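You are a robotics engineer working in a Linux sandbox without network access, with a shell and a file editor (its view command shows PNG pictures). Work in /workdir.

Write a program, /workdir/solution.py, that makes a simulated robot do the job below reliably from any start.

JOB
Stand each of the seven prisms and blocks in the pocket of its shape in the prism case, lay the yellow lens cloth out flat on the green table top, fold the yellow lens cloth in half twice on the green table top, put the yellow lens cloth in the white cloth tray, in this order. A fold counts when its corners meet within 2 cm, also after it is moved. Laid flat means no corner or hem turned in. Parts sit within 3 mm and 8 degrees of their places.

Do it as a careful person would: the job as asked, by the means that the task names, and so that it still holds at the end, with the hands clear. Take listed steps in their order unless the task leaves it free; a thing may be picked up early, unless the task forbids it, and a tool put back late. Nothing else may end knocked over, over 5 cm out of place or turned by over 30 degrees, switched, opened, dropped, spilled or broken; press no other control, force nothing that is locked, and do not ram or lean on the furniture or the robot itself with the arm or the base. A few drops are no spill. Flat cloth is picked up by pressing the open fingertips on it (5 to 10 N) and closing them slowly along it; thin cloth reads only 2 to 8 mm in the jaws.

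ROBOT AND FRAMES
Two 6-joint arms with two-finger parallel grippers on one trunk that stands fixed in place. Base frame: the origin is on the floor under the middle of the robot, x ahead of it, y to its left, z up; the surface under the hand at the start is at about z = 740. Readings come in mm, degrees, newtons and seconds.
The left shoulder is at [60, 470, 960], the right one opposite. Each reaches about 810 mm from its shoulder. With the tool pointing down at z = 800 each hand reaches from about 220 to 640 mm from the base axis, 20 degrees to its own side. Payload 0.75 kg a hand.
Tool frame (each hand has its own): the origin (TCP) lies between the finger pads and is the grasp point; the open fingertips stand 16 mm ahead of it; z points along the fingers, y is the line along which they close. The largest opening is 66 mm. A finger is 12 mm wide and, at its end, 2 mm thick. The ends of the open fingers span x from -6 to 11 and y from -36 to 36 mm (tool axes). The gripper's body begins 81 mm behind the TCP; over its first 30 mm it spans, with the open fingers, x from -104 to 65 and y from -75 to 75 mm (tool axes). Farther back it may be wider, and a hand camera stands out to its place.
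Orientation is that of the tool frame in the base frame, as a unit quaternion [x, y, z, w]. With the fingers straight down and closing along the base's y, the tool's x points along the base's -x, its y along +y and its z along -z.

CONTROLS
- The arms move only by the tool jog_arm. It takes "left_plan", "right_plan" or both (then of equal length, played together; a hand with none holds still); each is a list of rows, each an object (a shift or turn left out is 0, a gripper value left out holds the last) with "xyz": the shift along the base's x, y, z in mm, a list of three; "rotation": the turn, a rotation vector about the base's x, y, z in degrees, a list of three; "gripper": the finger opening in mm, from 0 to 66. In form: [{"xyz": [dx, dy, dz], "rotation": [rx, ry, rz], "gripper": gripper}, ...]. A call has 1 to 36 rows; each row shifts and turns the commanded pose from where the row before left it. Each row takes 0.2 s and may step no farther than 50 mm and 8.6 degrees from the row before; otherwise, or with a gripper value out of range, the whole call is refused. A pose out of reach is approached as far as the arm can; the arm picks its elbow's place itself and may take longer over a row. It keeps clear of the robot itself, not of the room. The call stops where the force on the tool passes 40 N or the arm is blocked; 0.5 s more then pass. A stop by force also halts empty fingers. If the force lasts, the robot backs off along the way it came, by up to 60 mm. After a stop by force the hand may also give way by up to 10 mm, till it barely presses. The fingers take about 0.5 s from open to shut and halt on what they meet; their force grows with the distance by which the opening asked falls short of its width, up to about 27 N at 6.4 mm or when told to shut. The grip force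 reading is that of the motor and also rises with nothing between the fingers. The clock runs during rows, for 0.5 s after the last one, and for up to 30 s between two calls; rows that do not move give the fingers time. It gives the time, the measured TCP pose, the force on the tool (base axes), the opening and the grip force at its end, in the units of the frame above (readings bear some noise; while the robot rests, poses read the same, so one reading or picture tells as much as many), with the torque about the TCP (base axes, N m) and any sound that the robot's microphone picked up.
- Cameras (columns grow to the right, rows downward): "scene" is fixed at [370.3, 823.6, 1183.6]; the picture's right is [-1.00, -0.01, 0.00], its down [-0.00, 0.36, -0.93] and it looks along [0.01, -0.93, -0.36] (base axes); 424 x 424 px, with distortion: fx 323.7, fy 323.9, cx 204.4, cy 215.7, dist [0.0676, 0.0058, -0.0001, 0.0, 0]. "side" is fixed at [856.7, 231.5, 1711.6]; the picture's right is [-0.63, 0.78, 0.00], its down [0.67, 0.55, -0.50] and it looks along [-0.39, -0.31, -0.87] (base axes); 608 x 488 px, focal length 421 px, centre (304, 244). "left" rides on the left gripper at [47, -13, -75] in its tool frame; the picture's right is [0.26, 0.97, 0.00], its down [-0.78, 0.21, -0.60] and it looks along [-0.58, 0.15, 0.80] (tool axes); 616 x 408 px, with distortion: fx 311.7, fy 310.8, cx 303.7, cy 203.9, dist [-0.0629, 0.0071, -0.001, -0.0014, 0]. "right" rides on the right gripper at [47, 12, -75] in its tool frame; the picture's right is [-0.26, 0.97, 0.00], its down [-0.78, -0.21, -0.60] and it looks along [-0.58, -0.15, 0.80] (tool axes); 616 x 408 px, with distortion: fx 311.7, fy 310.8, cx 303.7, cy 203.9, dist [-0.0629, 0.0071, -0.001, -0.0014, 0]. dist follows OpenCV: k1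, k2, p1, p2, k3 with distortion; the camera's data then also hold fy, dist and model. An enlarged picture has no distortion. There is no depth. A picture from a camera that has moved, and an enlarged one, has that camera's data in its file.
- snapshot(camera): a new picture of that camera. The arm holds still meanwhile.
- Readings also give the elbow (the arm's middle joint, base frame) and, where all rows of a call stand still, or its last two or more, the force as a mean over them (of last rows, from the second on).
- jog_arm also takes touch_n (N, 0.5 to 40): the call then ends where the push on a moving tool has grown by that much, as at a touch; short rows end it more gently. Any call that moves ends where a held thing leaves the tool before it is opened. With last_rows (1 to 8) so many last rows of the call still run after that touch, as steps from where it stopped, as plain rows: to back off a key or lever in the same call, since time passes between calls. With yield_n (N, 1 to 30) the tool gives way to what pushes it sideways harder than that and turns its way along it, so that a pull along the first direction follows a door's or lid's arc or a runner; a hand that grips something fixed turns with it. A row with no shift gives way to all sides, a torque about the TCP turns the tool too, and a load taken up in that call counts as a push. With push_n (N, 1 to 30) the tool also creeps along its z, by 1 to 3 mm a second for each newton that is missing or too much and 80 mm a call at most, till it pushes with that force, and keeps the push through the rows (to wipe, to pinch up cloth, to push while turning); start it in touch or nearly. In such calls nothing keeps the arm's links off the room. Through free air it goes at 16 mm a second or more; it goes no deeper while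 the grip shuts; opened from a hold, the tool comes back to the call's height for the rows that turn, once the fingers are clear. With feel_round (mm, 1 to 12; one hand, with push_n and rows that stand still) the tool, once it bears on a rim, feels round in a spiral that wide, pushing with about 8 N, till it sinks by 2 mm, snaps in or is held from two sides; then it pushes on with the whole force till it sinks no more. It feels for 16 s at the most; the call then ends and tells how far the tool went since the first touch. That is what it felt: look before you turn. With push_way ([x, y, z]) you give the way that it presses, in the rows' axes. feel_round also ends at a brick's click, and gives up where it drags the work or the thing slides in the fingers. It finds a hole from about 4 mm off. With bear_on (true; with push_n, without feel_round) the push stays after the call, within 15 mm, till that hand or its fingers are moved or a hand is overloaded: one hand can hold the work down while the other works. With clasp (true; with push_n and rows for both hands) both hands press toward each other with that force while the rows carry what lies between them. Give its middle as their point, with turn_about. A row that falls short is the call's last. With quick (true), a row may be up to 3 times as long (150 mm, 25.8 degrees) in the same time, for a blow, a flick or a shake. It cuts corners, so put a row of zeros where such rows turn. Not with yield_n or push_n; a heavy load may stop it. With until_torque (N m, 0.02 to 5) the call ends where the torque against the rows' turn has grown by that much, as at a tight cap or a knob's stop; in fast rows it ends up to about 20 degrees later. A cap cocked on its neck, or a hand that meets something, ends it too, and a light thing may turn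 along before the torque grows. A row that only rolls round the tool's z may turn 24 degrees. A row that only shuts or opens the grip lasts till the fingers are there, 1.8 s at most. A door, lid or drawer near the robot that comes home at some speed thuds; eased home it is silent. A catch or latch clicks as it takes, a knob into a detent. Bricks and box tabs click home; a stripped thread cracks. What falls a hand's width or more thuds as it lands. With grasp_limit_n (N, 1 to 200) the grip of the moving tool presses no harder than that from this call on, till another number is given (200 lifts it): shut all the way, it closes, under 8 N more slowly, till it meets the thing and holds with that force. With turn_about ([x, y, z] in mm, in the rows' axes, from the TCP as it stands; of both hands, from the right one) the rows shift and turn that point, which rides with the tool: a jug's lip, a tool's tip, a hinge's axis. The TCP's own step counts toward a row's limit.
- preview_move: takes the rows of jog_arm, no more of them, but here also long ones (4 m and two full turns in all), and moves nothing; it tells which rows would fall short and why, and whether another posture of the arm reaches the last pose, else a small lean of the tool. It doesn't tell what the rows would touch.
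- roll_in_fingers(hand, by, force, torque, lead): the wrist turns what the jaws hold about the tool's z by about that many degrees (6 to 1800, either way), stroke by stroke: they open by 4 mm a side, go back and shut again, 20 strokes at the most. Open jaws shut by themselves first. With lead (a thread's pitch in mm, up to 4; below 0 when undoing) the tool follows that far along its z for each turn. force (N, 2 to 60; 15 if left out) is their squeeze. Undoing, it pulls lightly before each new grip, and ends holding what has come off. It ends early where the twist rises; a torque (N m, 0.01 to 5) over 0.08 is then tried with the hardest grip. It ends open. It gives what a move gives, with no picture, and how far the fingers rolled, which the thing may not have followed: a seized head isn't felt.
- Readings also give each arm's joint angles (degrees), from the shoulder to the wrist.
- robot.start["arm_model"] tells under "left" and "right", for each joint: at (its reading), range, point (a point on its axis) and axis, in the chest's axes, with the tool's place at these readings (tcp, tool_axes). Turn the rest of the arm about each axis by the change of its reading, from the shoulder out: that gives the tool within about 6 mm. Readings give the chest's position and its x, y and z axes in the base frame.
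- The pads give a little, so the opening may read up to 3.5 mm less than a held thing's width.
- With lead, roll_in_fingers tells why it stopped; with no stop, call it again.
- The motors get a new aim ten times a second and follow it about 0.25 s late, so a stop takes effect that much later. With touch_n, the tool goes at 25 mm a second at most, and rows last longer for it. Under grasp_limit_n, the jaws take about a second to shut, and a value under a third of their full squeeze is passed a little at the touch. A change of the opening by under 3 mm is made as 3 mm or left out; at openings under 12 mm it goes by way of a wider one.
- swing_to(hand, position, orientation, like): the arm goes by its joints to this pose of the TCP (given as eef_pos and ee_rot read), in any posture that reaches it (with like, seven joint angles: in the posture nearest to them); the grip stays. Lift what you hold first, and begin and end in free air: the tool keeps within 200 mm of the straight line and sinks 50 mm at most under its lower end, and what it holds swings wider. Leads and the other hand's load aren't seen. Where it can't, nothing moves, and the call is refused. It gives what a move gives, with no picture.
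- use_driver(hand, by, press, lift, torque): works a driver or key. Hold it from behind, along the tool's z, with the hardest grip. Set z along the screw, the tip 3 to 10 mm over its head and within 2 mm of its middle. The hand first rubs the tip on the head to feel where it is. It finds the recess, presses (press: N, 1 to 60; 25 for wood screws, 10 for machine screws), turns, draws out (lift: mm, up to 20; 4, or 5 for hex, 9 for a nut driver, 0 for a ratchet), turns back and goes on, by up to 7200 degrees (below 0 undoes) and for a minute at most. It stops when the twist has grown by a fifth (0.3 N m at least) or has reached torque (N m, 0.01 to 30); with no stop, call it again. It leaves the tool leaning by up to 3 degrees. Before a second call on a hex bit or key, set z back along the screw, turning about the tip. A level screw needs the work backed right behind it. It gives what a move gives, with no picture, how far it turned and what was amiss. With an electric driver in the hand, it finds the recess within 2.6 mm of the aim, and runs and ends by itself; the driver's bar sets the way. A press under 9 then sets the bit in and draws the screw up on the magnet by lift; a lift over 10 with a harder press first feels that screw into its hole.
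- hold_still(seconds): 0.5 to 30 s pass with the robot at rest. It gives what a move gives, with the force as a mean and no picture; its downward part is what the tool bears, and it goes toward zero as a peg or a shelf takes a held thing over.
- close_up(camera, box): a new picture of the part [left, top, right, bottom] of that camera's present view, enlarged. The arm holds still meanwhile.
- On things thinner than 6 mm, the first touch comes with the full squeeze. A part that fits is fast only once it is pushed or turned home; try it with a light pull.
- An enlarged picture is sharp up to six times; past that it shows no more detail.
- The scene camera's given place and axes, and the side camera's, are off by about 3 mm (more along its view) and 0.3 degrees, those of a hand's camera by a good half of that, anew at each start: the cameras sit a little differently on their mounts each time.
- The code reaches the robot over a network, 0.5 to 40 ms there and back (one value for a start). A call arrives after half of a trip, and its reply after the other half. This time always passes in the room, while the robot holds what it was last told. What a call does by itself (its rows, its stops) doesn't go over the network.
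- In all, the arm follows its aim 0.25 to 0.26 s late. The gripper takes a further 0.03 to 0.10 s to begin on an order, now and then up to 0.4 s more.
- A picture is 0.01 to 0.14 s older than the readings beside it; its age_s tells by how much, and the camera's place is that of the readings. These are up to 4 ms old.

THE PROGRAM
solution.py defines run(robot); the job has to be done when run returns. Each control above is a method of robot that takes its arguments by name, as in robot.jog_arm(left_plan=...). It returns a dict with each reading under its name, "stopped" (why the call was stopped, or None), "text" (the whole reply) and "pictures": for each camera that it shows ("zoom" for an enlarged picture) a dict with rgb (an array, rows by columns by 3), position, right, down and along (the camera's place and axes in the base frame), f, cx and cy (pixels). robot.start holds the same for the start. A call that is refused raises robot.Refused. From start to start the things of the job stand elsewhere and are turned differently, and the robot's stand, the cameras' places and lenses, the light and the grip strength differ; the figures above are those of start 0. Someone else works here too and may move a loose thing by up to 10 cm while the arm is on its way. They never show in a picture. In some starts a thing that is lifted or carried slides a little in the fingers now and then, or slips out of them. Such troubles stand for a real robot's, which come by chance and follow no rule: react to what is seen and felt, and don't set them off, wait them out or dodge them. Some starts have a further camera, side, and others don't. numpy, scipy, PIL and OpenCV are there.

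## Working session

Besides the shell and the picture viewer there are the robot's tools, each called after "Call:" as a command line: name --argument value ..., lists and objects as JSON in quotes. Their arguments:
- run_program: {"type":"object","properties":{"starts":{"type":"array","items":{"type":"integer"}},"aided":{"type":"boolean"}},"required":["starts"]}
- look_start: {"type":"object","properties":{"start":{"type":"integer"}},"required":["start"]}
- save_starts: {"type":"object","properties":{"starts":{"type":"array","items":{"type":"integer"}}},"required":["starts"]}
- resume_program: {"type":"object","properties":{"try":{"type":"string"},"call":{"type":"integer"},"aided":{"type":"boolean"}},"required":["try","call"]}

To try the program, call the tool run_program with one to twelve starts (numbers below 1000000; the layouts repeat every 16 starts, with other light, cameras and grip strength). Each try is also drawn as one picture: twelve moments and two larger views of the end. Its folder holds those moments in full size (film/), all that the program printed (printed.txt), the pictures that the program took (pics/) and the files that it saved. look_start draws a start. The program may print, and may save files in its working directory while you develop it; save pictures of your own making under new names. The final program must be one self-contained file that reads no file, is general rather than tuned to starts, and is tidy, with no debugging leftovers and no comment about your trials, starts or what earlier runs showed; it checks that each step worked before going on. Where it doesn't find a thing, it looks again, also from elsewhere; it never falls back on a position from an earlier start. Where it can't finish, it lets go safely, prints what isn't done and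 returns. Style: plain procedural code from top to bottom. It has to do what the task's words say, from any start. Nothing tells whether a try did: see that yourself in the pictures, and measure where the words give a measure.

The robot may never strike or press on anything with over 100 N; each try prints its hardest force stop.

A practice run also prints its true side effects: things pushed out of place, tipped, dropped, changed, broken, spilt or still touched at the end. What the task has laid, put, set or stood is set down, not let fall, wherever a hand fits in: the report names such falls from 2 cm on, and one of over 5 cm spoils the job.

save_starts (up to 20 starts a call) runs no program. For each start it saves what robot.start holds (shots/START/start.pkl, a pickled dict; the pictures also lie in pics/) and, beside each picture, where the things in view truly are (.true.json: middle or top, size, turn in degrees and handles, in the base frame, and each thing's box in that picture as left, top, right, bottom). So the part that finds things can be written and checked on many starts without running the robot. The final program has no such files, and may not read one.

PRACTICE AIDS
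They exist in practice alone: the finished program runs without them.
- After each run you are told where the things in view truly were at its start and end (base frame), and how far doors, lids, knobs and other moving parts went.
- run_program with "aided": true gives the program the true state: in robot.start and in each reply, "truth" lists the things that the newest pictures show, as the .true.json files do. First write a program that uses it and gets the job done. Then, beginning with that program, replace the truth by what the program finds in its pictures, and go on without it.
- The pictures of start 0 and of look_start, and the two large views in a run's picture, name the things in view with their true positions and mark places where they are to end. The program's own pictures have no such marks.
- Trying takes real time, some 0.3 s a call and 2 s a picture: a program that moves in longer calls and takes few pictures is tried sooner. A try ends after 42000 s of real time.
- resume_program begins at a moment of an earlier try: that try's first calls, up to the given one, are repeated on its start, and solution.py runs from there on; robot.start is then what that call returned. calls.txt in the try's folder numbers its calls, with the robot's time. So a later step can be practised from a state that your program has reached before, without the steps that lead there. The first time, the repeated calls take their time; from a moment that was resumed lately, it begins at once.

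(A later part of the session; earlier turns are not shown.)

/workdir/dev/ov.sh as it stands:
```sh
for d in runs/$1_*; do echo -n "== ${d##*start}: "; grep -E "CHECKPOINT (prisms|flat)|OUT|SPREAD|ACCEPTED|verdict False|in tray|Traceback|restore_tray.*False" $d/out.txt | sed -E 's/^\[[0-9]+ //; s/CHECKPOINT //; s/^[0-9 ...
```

```bash
cd /workdir && grep -E "STATE" runs/117_start130/out.txt | cut -c1-170 | sed -n '1,30p'; echo; grep -E "STATE" runs/117_start135/out.txt | cut -c1-170 | sed -n '8,22p'; echo; grep -E "STATE" runs/117_start133/out.txt | cut -c1-170 | sed -n '5,24p'; echo;  grep -E "STATE" runs/117_start137/out.txt | cut -c1-170 | sed -n '5,24p'
```

```text
[121 225s] STATE 0.97 t15  | d 6 z 9 s 1 b 4 | d 5 z 2 s 2 b 3 | d 3 z 2 s 5 b 6 | d32 z11 s18 b16 [287 288 288 286] [ 409 -170] 5
[132 255s] STATE 0.97 t15  | d 8 z 9 s 2 b 2 | d 6 z 2 s 2 b 5 | d 4 z 1 s 4 b 2 | d32 z11 s18 b12 [289 290 288 286] [ 409 -170] 4
[142 273s] STATE 0.97 t15  | d10 z 7 s 4 b 7 | d 6 z 2 s 3 b 3 | d 3 z 1 s 5 b 5 | d31 z11 s17 b 3 [287 291 288 280] [ 409 -171] 4
[145 274s] STATE 0.97 t15  | d11 z 7 s 4 b 5 | d 5 z 2 s 3 b 3 | d 4 z 1 s 4 b 3 | d30 z11 s18 b39 [289 291 286 280] [ 409 -171] 4
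[148 275s] STATE 0.97 t15  | d11 z 7 s 3 b 6 | d 6 z 2 s 4 b 5 | d 4 z 1 s 5 b 5 | d31 z11 s19 b44 [288 291 287 281] [ 409 -171] 4
[159 305s] STATE 0.97 t15  | d 9 z 7 s 2 b 3 | d 5 z 2 s 2 b 0 | d 6 z 1 s 3 b 0 | d32 z11 s19 b 4 [286 291 288 283] [ 410 -170] 4
[169 323s] STATE 0.97 t15  | d 8 z 6 s 4 b 5 | d 4 z 2 s 3 b 1 | d 5 z 1 s 3 b 1 | d31 z11 s17 b 4 [288 291 287 284] [ 411 -170] 3
[172 324s] STATE 0.97 t15  | d 8 z 6 s 4 b 8 | d 4 z 2 s 3 b 3 | d 5 z 1 s 4 b 5 | d31 z11 s18 b10 [288 290 287 283] [ 411 -170] 3
[175 325s] STATE 0.97 t15  | d 8 z 6 s 3 b 6 | d 5 z 2 s 3 b 3 | d 5 z 1 s 4 b 3 | d31 z11 s18 b 8 [288 291 287 283] [ 412 -170] 4
[186 355s] STATE 0.97 t15  | d 9 z 6 s 4 b 4 | d 5 z 2 s 3 b 3 | d 5 z 2 s 4 b 2 | d33 z11 s19 b 8 [287 290 287 286] [ 413 -169] 3
[196 373s] STATE 0.97 t15  | d 7 z 6 s 5 b 8 | d 4 z 2 s 3 b 0 | d 4 z 2 s 4 b 1 | d31 z11 s19 b43 [289 292 287 282] [ 413 -170] 3
[211 401s] STATE 0.97 t15  | d 3 z 2 s 4 b 4 | d 8 z 1 s 4 b 5 | d28 z11 s26 b56 | d 5 z 6 s 2 b 3 [283 286 295 288] [ 393 -154] -4
[226 430s] STATE 0.99 t19  | d 2 z 2 s 3 b 1 | d 8 z 1 s 5 b 6 | d21 z12 s24 b46 | d 3 z 6 s 2 b 5 [288 290 294 287] [ 403 -151] 0
[243 476s] STATE 0.99 t10  | d 1 z 2 s 1 b 0 | d 7 z 1 s 4 b 2 | d 8 z 2 s10 b21 | d 5 z 6 s 1 b 7 [286 288 294 286] [ 404 -151] 0
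[258 504s] STATE 0.99 t9  | d 2 z 1 s 5 b 4 | d15 z 1 s12 b19 | d 1 z 5 s 6 b 1 | d10 z 2 s 2 b-1 [285 293 292 283] [ 395 -148] 0
[273 533s] STATE 0.99 t9  | d 4 z 1 s 5 b 3 | d16 z 1 s12 b20 | d 2 z 5 s 5 b 3 | d 9 z 2 s 0 b 0 [290 294 291 287] [ 399 -151] -1
[296 591s] STATE 0.98 t8  | d 3 z 1 s 4 b 1 | d20 z 1 s12 b20 | d 2 z 4 s 5 b 4 | d 8 z 2 s 1 b 2 [288 291 291 287] [ 399 -150] -1
[299 592s] STATE 0.98 t8  | d 3 z 1 s 5 b 1 | d19 z 1 s11 b18 | d 2 z 4 s 6 b 6 | d 8 z 2 s 2 b 2 [288 290 291 288] [ 400 -151] -1
[316 625s] STATE 0.98 t12  | d 8 z12 s 3 b 6 | d13 z 1 s13 b19 | d 1 z 2 s 6 b 3 | d 4 z 7 s 0 b 1 [286 294 292 283] [ 387 -153] -1
[334 670s] STATE 1.00 t11  | d 8 z11 s 2 b 1 | d15 z 1 s12 b20 | d 5 z 1 s 4 b 0 | d 4 z 7 s 2 b 2 [287 293 294 288] [ 386 -153] 0
[343 686s] STATE 1.00 t12  | d10 z12 s 6 b 3 | d16 z 1 s13 b20 | d 4 z 1 s 4 b 3 | d 2 z 7 s 1 b 0 [287 295 289 284] [ 385 -153] 0
[358 714s] STATE 1.00 t11  | d 7 z11 s 3 b 1 | d16 z 1 s12 b19 | d 6 z 1 s 3 b 1 | d 3 z 7 s 0 b-2 [290 293 293 287] [ 404 -149] 1
[376 758s] STATE 1.00 t11  | d 7 z11 s 2 b 3 | d15 z 1 s11 b19 | d 5 z 1 s 4 b 1 | d 5 z 7 s 1 b 1 [289 294 293 287] [ 405 -148] 0
[391 787s] STATE 1.00 t10  | d 6 z 7 s 4 b 2 | d 6 z10 s 7 b 8 | d 9 z 1 s10 b23 | d 5 z 1 s 4 b 0 [287 291 292 290] [ 395 -150] 4
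[405 815s] STATE 1.00 t8  | d 7 z 7 s 4 b 5 | d 8 z 8 s 9 b10 | d 9 z 1 s10 b21 | d 3 z 1 s 4 b 4 [291 295 291 290] [ 399 -151] 0
[429 873s] STATE 1.00 t10  | d 7 z 7 s 3 b 0 | d 7 z10 s 7 b10 | d10 z 1 s11 b23 | d 5 z 1 s 4 b 3 [289 294 294 289] [ 398 -153] 0
[432 874s] STATE 1.00 t10  | d 6 z 7 s 3 b 1 | d 6 z10 s 8 b 6 | d10 z 1 s11 b24 | d 4 z 1 s 4 b 4 [289 294 294 289] [ 397 -154] 0
[460 922s] STATE 0.99 t15  | d10 z10 s 7 b10 | d 6 z 8 s 8 b10 | d 9 z 1 s 9 b20 | d12 z11 s 2 b 3 [290 293 287 288] [ 405 -159] 2
[477 968s] STATE 0.99 t12  | d11 z11 s 8 b10 | d 5 z 6 s 8 b 8 | d10 z 1 s11 b22 | d10 z10 s 0 b 4 [291 293 290 289] [ 404 -160] 2
[500 1025s] STATE 0.99 t12  | d 7 z 6 s 6 b 5 | d 5 z 5 s 8 b 6 | d10 z 1 s10 b21 | d10 z10 s 0 b 3 [291 294 289 286] [ 409 -161] 2

[512 991s] STATE 0.95 t20  | d26 z13 s21 b46 | d 4 z 1 s10 b 6 | d 4 z 1 s 6 b13 | d11 z20 s-4 b-1 [293 284 281 280] [458 -97] 1
[529 1039s] STATE 0.94 t20  | d31 z13 s23 b45 | d 1 z 1 s 6 b 2 | d 6 z 1 s 3 b 7 | d13 z20 s-4 b-2 [291 282 281 287] [461 -97] 2
[539 1058s] STATE 0.94 t14  | d28 z13 s21 b45 | d 2 z 1 s 9 b 0 | d 6 z 1 s 3 b 8 | d 7 z14 s-1 b-1 [292 286 281 279] [462 -97] 2
[554 1087s] STATE 0.94 t14  | d 8 z14 s 2 b-1 | d28 z13 s25 b57 | d 8 z 1 s 9 b 5 | d 5 z 1 s 6 b19 [291 283 282 278] [426 -85] 8
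[569 1118s] STATE 0.96 t13  | d 8 z13 s 0 b 1 | d27 z13 s29 b59 | d 8 z 1 s11 b 5 | d 3 z 1 s 8 b21 [288 294 289 277] [434 -85] -2
[587 1164s] STATE 0.96 t13  | d 7 z13 s 0 b 2 | d 3 z 1 s 5 b 5 | d10 z 1 s12 b 3 | d 3 z 1 s 9 b24 [286 295 285 278] [436 -85] -2
[602 1192s] STATE 0.96 t13  | d 1 z 1 s 8 b19 | d 5 z 1 s11 b 0 | d 6 z 1 s 2 b 6 | d 7 z13 s 0 b 1 [292 284 283 283] [429 -88] -5
[617 1220s] STATE 0.95 t14  | d 7 z 1 s13 b 7 | d 7 z 1 s 1 b 6 | d 5 z14 s 4 b 4 | d10 z 1 s 8 b26 [284 280 285 291] [427 -93] 3
[632 1248s] STATE 0.95 t14  | d 4 z 1 s10 b20 | d 5 z14 s 7 b10 | d 9 z 1 s 5 b10 | d10 z 1 s12 b10 [285 283 287 284] [420 -87] -6
[647 1277s] STATE 0.95 t14  | d 4 z 1 s12 b11 | d 4 z 1 s 3 b 5 | d 4 z14 s 4 b 5 | d11 z 1 s 7 b20 [289 280 284 283] [426 -85] 4
[662 1306s] STATE 0.95 t14  | d 6 z 1 s 8 b19 | d 4 z14 s 8 b 7 | d10 z 1 s 5 b 8 | d10 z 1 s10 b 8 [286 286 287 282] [425 -88] -5
[677 1334s] STATE 0.96 t14  | d 5 z 1 s11 b12 | d 2 z 1 s 2 b 5 | d 2 z14 s 4 b 7 | d13 z 1 s 5 b19 [291 281 284 282] [428 -85] 4
[693 1364s] STATE 0.97 t14  | d 3 z 1 s 9 b21 | d 3 z14 s 8 b 9 | d 9 z 1 s 5 b 8 | d 9 z 1 s11 b12 [285 287 288 284] [420 -86] -5
[708 1392s] STATE 0.96 t14  | d 4 z 1 s11 b 8 | d 3 z 1 s 3 b 5 | d 3 z14 s 3 b 6 | d 9 z 1 s 7 b21 [290 283 283 284] [422 -91] 2
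[723 1420s] STATE 0.96 t13  | d 6 z 1 s10 b21 | d 4 z13 s 7 b10 | d10 z 1 s 5 b 7 | d12 z 1 s13 b12 [286 283 288 283] [423 -87] -3

[486 921s] STATE 0.98 t11  | d20 z 9 s11 b17 | d 5 z 1 s 1 b 3 | d16 z 1 s 8 b 9 | d 9 z11 s 0 b 7 [290 284 285 300] [430 -22] 2
[497 952s] STATE 0.97 t9  | d18 z 9 s 9 b17 | d 4 z 1 s 0 b 3 | d16 z 1 s12 b13 | d 7 z 9 s 0 b 5 [287 292 291 293] [425 -27] 2
[521 1010s] STATE 0.98 t14  | d 9 z14 s 5 b 2 | d 5 z 1 s 0 b 2 | d17 z 1 s12 b17 | d 9 z 9 s 0 b 5 [290 291 289 291] [431 -27] 3
[536 1040s] STATE 0.99 t14  | d 9 z14 s 6 b 1 | d 4 z 1 s 0 b 1 | d13 z 1 s 8 b 8 | d 7 z 9 s 1 b 6 [289 288 290 298] [430 -16] 0
[547 1073s] STATE 0.97 t14  | d 7 z14 s 4 b 1 | d 5 z 3 s 1 b 2 | d16 z 1 s13 b14 | d 8 z 9 s 1 b 2 [286 291 292 295] [422 -26] 0
[562 1101s] STATE 0.94 t15  | d 4 z 3 s 4 b 1 | d10 z 1 s10 b18 | d 5 z 9 s 2 b10 | d10 z14 s 7 b 3 [292 265 290 289] [423 -27] 0
[577 1130s] STATE 1.00 t15  | d10 z 2 s 0 b-1 | d10 z 1 s10 b12 | d10 z 6 s 6 b 8 | d 9 z15 s 4 b 2 [290 292 295 281] [426 -17] -1
[599 1191s] STATE 0.98 t15  | d 8 z 3 s 2 b 5 | d18 z 1 s18 b33 | d 9 z 7 s 3 b 5 | d 9 z15 s 5 b 2 [293 294 293 288] [415  -3] -1
[602 1193s] STATE 0.98 t15  | d 9 z 3 s 0 b 1 | d19 z 1 s19 b35 | d 9 z 7 s 4 b 8 | d 9 z15 s 4 b 2 [293 295 293 287] [415  -3] -1
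[622 1229s] STATE 0.99 t19  | d 8 z 7 s 1 b 4 | d13 z 7 s11 b16 | d10 z 6 s 6 b12 | d14 z19 s 5 b 3 [290 292 294 293] [428 -15] -1
[639 1272s] STATE 0.98 t19  | d 9 z 7 s 0 b 0 | d18 z 1 s17 b33 | d 7 z 7 s 4 b 7 | d13 z19 s 4 b 2 [290 295 293 293] [420  -2] 0
[648 1289s] STATE 0.97 t17  | d 8 z 6 s 2 b 3 | d15 z 3 s14 b25 | d 7 z 8 s 2 b 1 | d13 z17 s 6 b 3 [289 293 290 293] [423  -3] 0
[663 1319s] STATE 1.00 t18  | d 9 z 6 s 2 b 5 | d14 z 7 s11 b17 | d 7 z 7 s 4 b 3 | d13 z18 s 3 b 5 [291 295 293 292] [429 -14] 2
[681 1367s] STATE 1.00 t18  | d 9 z 6 s 1 b 1 | d19 z 1 s19 b37 | d 7 z 8 s 4 b 5 | d12 z18 s 4 b 4 [292 296 293 291] [423  -6] 2
[696 1395s] STATE 0.99 t18  | d 8 z18 s 3 b 3 | d10 z 5 s 3 b 4 | d17 z 4 s14 b28 | d 8 z 8 s-1 b 0 [289 289 293 294] [422  -6] 2
[711 1425s] STATE 0.99 t18  | d 9 z18 s 3 b 4 | d 8 z 5 s 3 b 5 | d16 z 9 s13 b26 | d 9 z 9 s-2 b-2 [292 292 295 293] [430 -14] 0
[732 1486s] STATE 0.99 t18  | d 9 z18 s 4 b 2 | d 9 z 5 s 3 b 3 | d13 z 2 s10 b 3 | d 8 z 9 s-1 b 0 [291 293 293 295] [419 -27] 0
[747 1513s] STATE 0.89 t18  | d 6 z 5 s 1 b 2 | d12 z 2 s11 b10 | d 7 z10 s 2 b 6 | d12 z18 s 5 b 5 [293 266 295 260] [428 -20] 4
[762 1542s] STATE 0.95 t17  | d13 z 2 s13 b29 | d 8 z 9 s 5 b 5 | d21 z17 s16 b22 | d 9 z 5 s 2 b 3 [286 296 289 273] [426 -14] 8
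[776 1571s] STATE 0.98 t17  | d 5 z 1 s16 b31 | d 6 z 6 s 3 b 3 | d19 z17 s16 b26 | d 8 z 5 s 0 b 0 [295 296 291 285] [431 -11] 1

[540 1036s] STATE 0.91 t23  | d25 z12 s 0 b-1 | d11 z 7 s 9 b 0 | d15 z 1 s19 b21 | d 1 z 7 s 6 b 6 [282 299 292 263] [438  18] -3
[551 1067s] STATE 0.91 t23  | d22 z12 s 0 b 0 | d10 z 5 s 9 b 1 | d15 z 1 s18 b24 | d 1 z 7 s 3 b 0 [280 299 291 259] [438  17] -3
[560 1083s] STATE 0.90 t15  | d24 z15 s 0 b-2 | d 6 z 5 s 7 b 1 | d16 z 1 s19 b22 | d 0 z 9 s 1 b-1 [283 296 288 265] [441  18] -2
[575 1112s] STATE 0.97 t20  | d12 z20 s-4 b 0 | d 2 z 5 s 2 b 3 | d16 z 1 s21 b28 | d 0 z 9 s 2 b 4 [285 292 292 286] [433   2] 2
[591 1158s] STATE 0.96 t20  | d11 z20 s-3 b-1 | d 2 z 4 s 2 b 1 | d20 z 1 s24 b42 | d 2 z 8 s 0 b 0 [285 298 292 281] [423 -11] 0
[606 1186s] STATE 0.96 t20  | d 2 z 4 s 1 b 0 | d23 z 1 s22 b40 | d 5 z 9 s 3 b 3 | d11 z20 s 0 b 1 [294 289 289 279] [425  -2] -2
[621 1214s] STATE 0.97 t21  | d 2 z 5 s 1 b 1 | d20 z 1 s21 b37 | d 4 z 5 s 3 b 0 | d17 z21 s 4 b10 [293 293 287 289] [429  -1] 1
[646 1276s] STATE 0.96 t20  | d 1 z 5 s 1 b 1 | d24 z 1 s24 b43 | d 3 z 7 s 5 b 4 | d13 z20 s 2 b14 [296 294 288 282] [420  10] 1
[661 1304s] STATE 0.97 t20  | d27 z 1 s23 b45 | d 2 z 7 s 5 b 1 | d10 z20 s 5 b13 | d 4 z 5 s 2 b 0 [300 286 280 293] [424   0] -2
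[676 1332s] STATE 0.97 t20  | d28 z 1 s22 b42 | d 3 z 2 s 2 b 0 | d 9 z20 s 8 b18 | d 4 z 5 s 4 b 0 [299 291 279 294] [429   0] -2
[700 1395s] STATE 0.98 t16  | d24 z 1 s21 b42 | d 3 z 1 s 3 b 1 | d 2 z16 s 5 b12 | d 4 z 5 s 2 b 3 [294 293 288 289] [427  -2] -2
[715 1423s] STATE 0.97 t15  | d 4 z 3 s 4 b 5 | d 5 z15 s 6 b11 | d 5 z 4 s 0 b 3 | d23 z 1 s25 b46 [294 283 289 294] [424   0] -3
[718 1424s] STATE 0.97 t15  | d 4 z 3 s 4 b 5 | d 5 z15 s 6 b12 | d 6 z 4 s 0 b 3 | d23 z 1 s25 b46 [295 282 290 295] [424   0] -3
[739 1467s] STATE 0.98 t12  | d 7 z 5 s 5 b20 | d 2 z 3 s 2 b 2 | d23 z10 s25 b47 | d 5 z 1 s 4 b 5 [283 295 295 286] [444  15] -3
[758 1505s] STATE 0.98 t14  | d 6 z14 s 0 b-2 | d 7 z 6 s 7 b10 | d 5 z 4 s 1 b 3 | d14 z 4 s18 b37 [288 292 295 291] [434  -7] -1
[768 1536s] STATE 0.98 t14  | d 5 z14 s-1 b-2 | d 9 z 5 s 6 b11 | d 4 z 3 s 2 b 1 | d15 z 4 s19 b36 [286 293 296 291] [434  -8] -1
[778 1554s] STATE 0.98 t11  | d 4 z11 s-1 b 0 | d 7 z 5 s 6 b 8 | d 4 z 3 s 2 b 1 | d16 z 4 s21 b38 [284 292 297 292] [435  -7] -1
[793 1582s] STATE 0.99 t11  | d 8 z 5 s 5 b 5 | d 2 z 3 s 3 b 2 | d13 z 4 s15 b28 | d 5 z11 s 0 b 0 [298 296 290 285] [422   0] -3
```

```bash
cd /workdir && bash dev/ov.sh 117 | cut -c1-900; cat dev/pv.py; cat dev/tt5.py
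```

```text
== 129: 61s] prisms 37;270s] flat 130;strip 40 [9.] true 10/9;strip 5 [10.] true 10/9;packet 40 [10.] true 12/12;packet 5 [12.] true 12/12;563s] in tray 6.46;tray 40 [8.] true 10/9;tray 5 [13.] true 10/9;569s] ACCEPTED;572s] OUT 1;944s] flat 475;strip 40 [26.] true 12/11;strip 5 [32.] true 12/11;1067s] OUT 1;1480s] flat 733;strip 40 [6.] true 6/6;strip 5 [5.] true 6/6;packet 40 [16.] true 16/16;packet 5 [17.] true 16/16;1758s] in tray 25.10;tray 40 [30.] true 17/16;tray 5 [15.] true 17/16;1764s] OUT 1;
== 130: 71s] prisms 41;273s] flat 142;274s] verdict False true 284;274s] OUT 1;323s] flat 169;324s] verdict False true 284;324s] OUT 1;1615s] Traceback (most recent call last):;
== 131: 61s] prisms 37;331s] flat 169;364s] verdict False true 34;364s] OUT 1;903s] flat 488;strip 40 [12.] true 14/14;strip 5 [13.] true 14/14;packet 40 [25.] true 27/19;packet 5 [25.] true 27/19;1203s] OUT 1;1429s] flat 762;strip 40 [9.] true 9/9;strip 5 [1.] true 9/9;1669s] verdict False true 33;1669s] OUT 1;
== 132: 67s] prisms 41;294s] flat 145;strip 40 [5.] true 6/5;strip 5 [6.] true 6/5;505s] verdict False true 26;505s] OUT 1;660s] flat 342;strip 40 [7.] true 6/6;strip 5 [7.] true 6/6;packet 40 [16.] true 14/7;packet 5 [16.] true 14/7;953s] in tray 11.00;tray 40 [16.] true 16/9;tray 5 [18.] true 16/9;959s] OUT 1;1308s] flat 662;strip 40 [6.] true 7/7;strip 5 [7.] true 7/7;packet 40 [25.] true 24/18;packet 5 [26.] true 24/18;1538s] OUT 1;
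== 133: 58s] prisms 37;352s] flat 175;strip 40 [8.] true 9/9;strip 5 [9.] true 9/9;packet 40 [8.] true 15/15;packet 5 [7.] true 15/15;635s] in tray -1.00;tray 40 [1.] true 15/15;tray 5 [7.] true 15/15;642s] ACCEPTED;645s] OUT 1;1627s] Traceback (most recent call last):;
== 134: 62s] prisms 37;303s] flat 146;strip 40 [6.] true 7/6;strip 5 [7.] true 7/6;packet 40 [13.] true 16/13;packet 5 [13.] true 16/13;577s] in tray 9.52;tray 40 [10.] true 17/16;tray 5 [11.] true 17/16;583s] ACCEPTED;586s] OUT 1;1175s] flat 585;strip 40 [5.] true 7/1;strip 5 [3.] true 7/1;packet 40 [15.] true 18/7;packet 5 [17.] true 18/7;1456s] in tray 15.02;tray 40 [17.] true 19/9;tray 5 [19.] true 19/9;1462s] OUT 1;
== 135: 80s] prisms 43;478s] flat 226;strip 40 [1.] true 4/4;strip 5 [1.] true 4/4;packet 40 [20.] true 12/11;packet 5 [11.] true 12/11;692s] OUT 1;1607s] Traceback (most recent call last):;
== 136: 60s] prisms 37;337s] flat 170;strip 40 [14.] true 9/4;strip 5 [13.] true 9/4;packet 40 [21.] true 29/29;packet 5 [25.] true 29/29;628s] OUT 1;892s] flat 448;strip 40 [7.] true 8/8;strip 5 [8.] true 8/8;packet 40 [14.] true 16/9;packet 5 [9.] true 16/9;1166s] in tray 18.63;tray 40 [17.] true 16/9;tray 5 [18.] true 16/9;1172s] OUT 1;1490s] flat 753;strip 40 [9.] true 9/8;strip 5 [12.] true 9/8;packet 40 [26.] true 14/11;packet 5 [5.] true 14/11;1779s] OUT 1;
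== 137: 62s] prisms 37;332s] flat 159;strip 40 [3.] true 1/1;strip 5 [5.] true 1/1;packet 40 [7.] true 12/12;packet 5 [7.] true 12/12;599s] in tray -12.85;599s] OUT 2;1616s] Traceback (most recent call last):;
== 138: 66s] prisms 37;260s] flat 124;strip 40 [8.] true 9/8;strip 5 [7.] true 9/8;packet 40 [11.] true 11/9;packet 5 [11.] true 11/9;533s] in tray 27.44;tray 40 [7.] true 9/7;tray 5 [9.] true 9/7;539s] ACCEPTED;542s] OUT 1;1044s] flat 514;strip 40 [25.] true 15/15;strip 5 [32.] true 15/15;1184s] OUT 1;1352s] flat 660;strip 40 [24.] true 12/9;strip 5 [29.] true 12/9;1497s] OUT 1;
== 139: 59s] prisms 37;271s] flat 131;strip 40 [18.] true 13/9;strip 5 [5.] true 13/9;packet 40 [14.] true 16/8;packet 5 [17.] true 16/8;552s] in tray 3.53;tray 40 [18.] true 18/12;tray 5 [24.] true 18/12;559s] OUT 1;1085s] flat 540;strip 40 [8.] true 9/9;strip 5 [9.] true 9/9;packet 40 [7.] true 9/8;packet 5 [5.] true 9/8;1389s] in tray 7.90;tray 40 [11.] true 9/9;tray 5 [8.] true 9/9;1396s] ACCEPTED;1396s] OUT 3;
== 140: 62s] prisms 37;318s] flat 151;strip 40 [16.] true 16/11;strip 5 [19.] true 16/11;472s] OUT 1;851s] flat 411;strip 40 [1.] true 6/6;strip 5 [1.] true 6/6;1053s] verdict False true 23;1053s] OUT 1;1371s] flat 680;strip 40 [16.] true 53/51;strip 5 [22.] true 53/51;1497s] OUT 1;
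# collect all peek views into one pickle
import glob,pickle,sys,numpy as np
out=[]
for r in sorted(sum((glob.glob('/workdir/runs/%s*'%p) for p in sys.argv[1:]),[])):
    try: L=pickle.load(open(r+'/log.pkl','rb'))
    except Exception: continue
    for v in L['views']:
        if v.get('peek'):
            T=np.array(v['truth']['yellow lens cloth']['own_corners']); out.append(dict(v,truth=None,T=T[np.linalg.norm(T[:,:2]-v['peek'][4]['at'],axis=1)<90],run=r.split('/')[-1]))
pickle.dump(out,open('/workdir/dev/peeks.pkl','wb'))
from collections import Counter
print(Counter((v['run'][:3],v['peek'][0],v['peek'][2],v['peek'][3]) for v in out))
# tt5.py cols w 'filter' [override file]
exec(open('/workdir/dev/off.py').read())
if len(sys.argv)>4: exec(open(sys.argv[4]).read())
ims=[]; dm=lambda P:pdist(P).max(initial=0)
for v in pickle.load(open('/workdir/dev/peeks.pkl','rb')):
    tag,k,off,tilt,c,quad=v['peek']; tag=tag[5:]; run=v['run']; n=int(run.split('t')[-1]); T=v['T']
    d=dec(v); tips=layer_tips(d,c); sl=unit(T.mean(0)-d['pose'][0]); fl=lambda P:np.cross(P,sl); E=dm(fl(tips)); D=dm(T); P=dm(fl(T))
    if not eval(sys.argv[3]): continue
    im=np.ascontiguousarray(d['rgb'].clip(0,255).astype(np.uint8))
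    for p in project(d,tips): cv2.circle(im,(int(p[0]),int(p[1])),9,(0,0,255),2)
    for p in project(d,T): cv2.circle(im,(int(p[0]),int(p[1])),4,(255,0,0),-1)
    cv2.putText(im,'%d %s %d T%d/%d p%d E%d'%(n,tag[:2],off,D,dm(T[:,:2]),P,E),(5,34),0,1.1,(255,0,0),3); ims.append(cv2.resize(im,(600,400)))
show(ims,int(sys.argv[1]),int(sys.argv[2]))
```

```bash
cd /workdir && python3 dev/pv.py 113 115 117 | cut -c1-400 && python3 dev/tt5.py 4 420 "run[:3]=='117' and (E>D+5.5 or E<P-7)"
```

```text
Counter({('117', 'peek strip', 40, 52): 24, ('117', 'peek strip', 5, 52): 24, ('115', 'peek strip', 40, 52): 22, ('115', 'peek strip', 5, 52): 22, ('115', 'peek packet', 40, 52): 17, ('117', 'peek packet', 40, 52): 16, ('117', 'peek packet', 5, 52): 16, ('115', 'peek packet', 5, 52): 14, ('115', 'peek tray', 40, 52): 10, ('115', 'peek tray', 5, 52): 10, ('117', 'peek tray', 40, 52): 10, ('117', 'p
```

View /workdir/v/a.png

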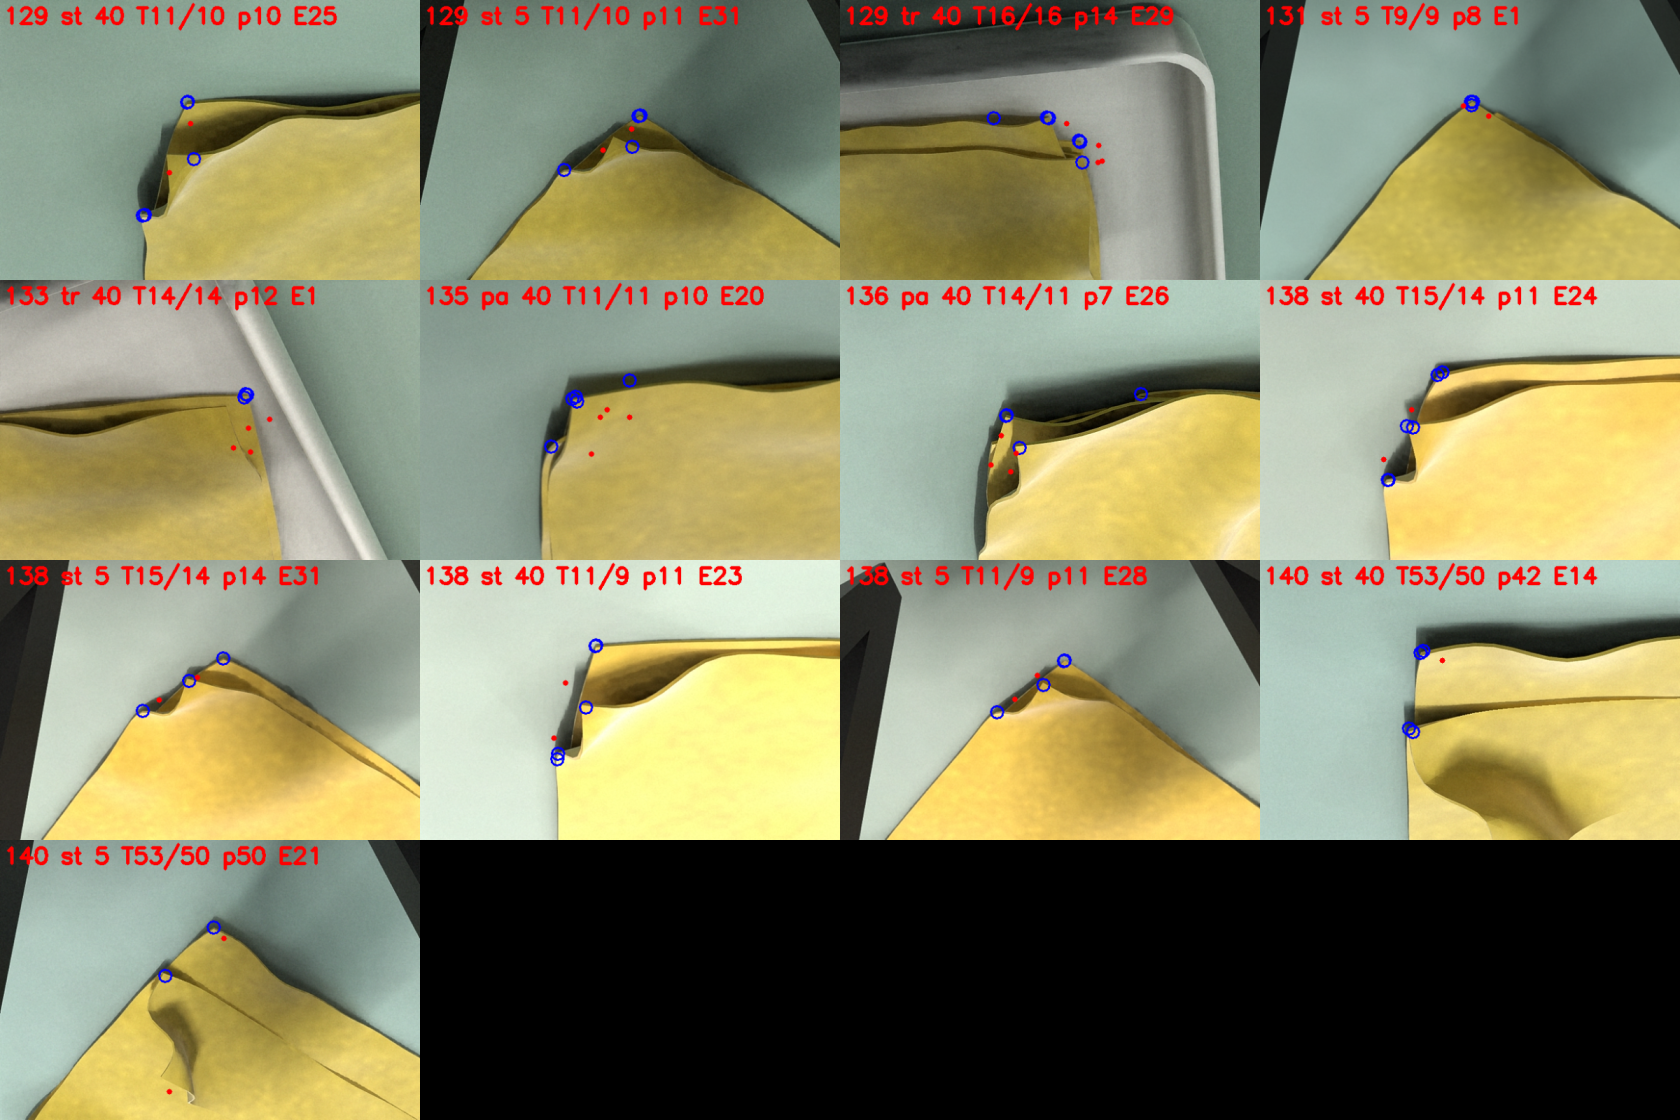

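```bash
cd /workdir && python3 dev/pv.py 10 11 | cut -c1-1500; cat dev/tt6.py
```

```text
Counter({('117', 'peek strip', 40, 52): 24, ('117', 'peek strip', 5, 52): 24, ('115', 'peek strip', 40, 52): 22, ('115', 'peek strip', 5, 52): 22, ('109', 'peek strip', 0, 8): 20, ('109', 'peek strip', -45, 55): 20, ('114', 'peek strip', 40, 52): 20, ('114', 'peek strip', 5, 52): 20, ('115', 'peek packet', 40, 52): 17, ('117', 'peek packet', 40, 52): 16, ('117', 'peek packet', 5, 52): 16, ('109', 'peek strip', 45, 55): 15, ('115', 'peek packet', 5, 52): 14, ('109', 'peek strip', 0, 52): 13, ('115', 'peek tray', 40, 52): 10, ('115', 'peek tray', 5, 52): 10, ('117', 'peek tray', 40, 52): 10, ('117', 'peek tray', 5, 52): 10, ('109', 'peek packet', 0, 8): 9, ('109', 'peek packet', -45, 55): 9, ('109', 'peek tray', 0, 8): 9, ('109', 'peek tray', -45, 55): 9, ('109', 'peek tray', 0, 52): 9, ('109', 'peek tray', 45, 55): 9, ('112', 'peek tray', 0, 52): 9, ('112', 'peek tray', 24, 52): 9, ('113', 'peek strip', 40, 52): 6, ('113', 'peek strip', 5, 52): 6, ('112', 'peek packet', 0, 52): 5, ('112', 'peek packet', 24, 52): 5, ('114', 'peek packet', 40, 52): 3, ('109', 'peek packet', 0, 52): 2, ('114', 'peek packet', 5, 52): 2, ('109', 'peek packet', 45, 55): 1, ('113', 'peek packet', 40, 52): 1, ('113', 'peek packet', 5, 52): 1, ('113', 'peek tray', 40, 52): 1, ('113', 'peek tray', 5, 52): 1, ('114', 'peek tray', 40, 52): 1, ('114', 'peek tray', 5, 52): 1})
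# tt6.py override... : grouped estimates for src and overrides
exec(open('/workdir/dev/off.py').read())
dm=lambda P:pdist(P).max(initial=0); G={}
V=[v for v in pickle.load(open('/workdir/dev/peeks.pkl','rb')) if v['peek'][3]>10]
for j,o in enumerate(sys.argv[1:]):
    for part in o.split(';;'): exec(open(part).read() if part.endswith('.py') else part)
    for v in V:
        tag,k,off,tilt,c,quad=v['peek']; tag=tag[5:]; run=v['run']; n=int(run.split('t')[-1]); T=v['T']
        d=dec(v); tips=layer_tips(d,c); sl=unit(T.mean(0)-d['pose'][0])
        G.setdefault((run[:3],n,tag[:2],round(c['at'][0])),[round(dm(T)),round(dm(T[:,:2])),[[] for _ in sys.argv[1:]]])[2][j].append(round(dm(np.cross(tips,sl))))
for k,g in sorted(G.items(),key=lambda x:(x[0][2]=='st',x[1][0])): print(*k[:3],'%d/%d'%(g[0],g[1]),' | '.join('%-9s'%' '.join(map(str,e)) for e in g[2]))
```

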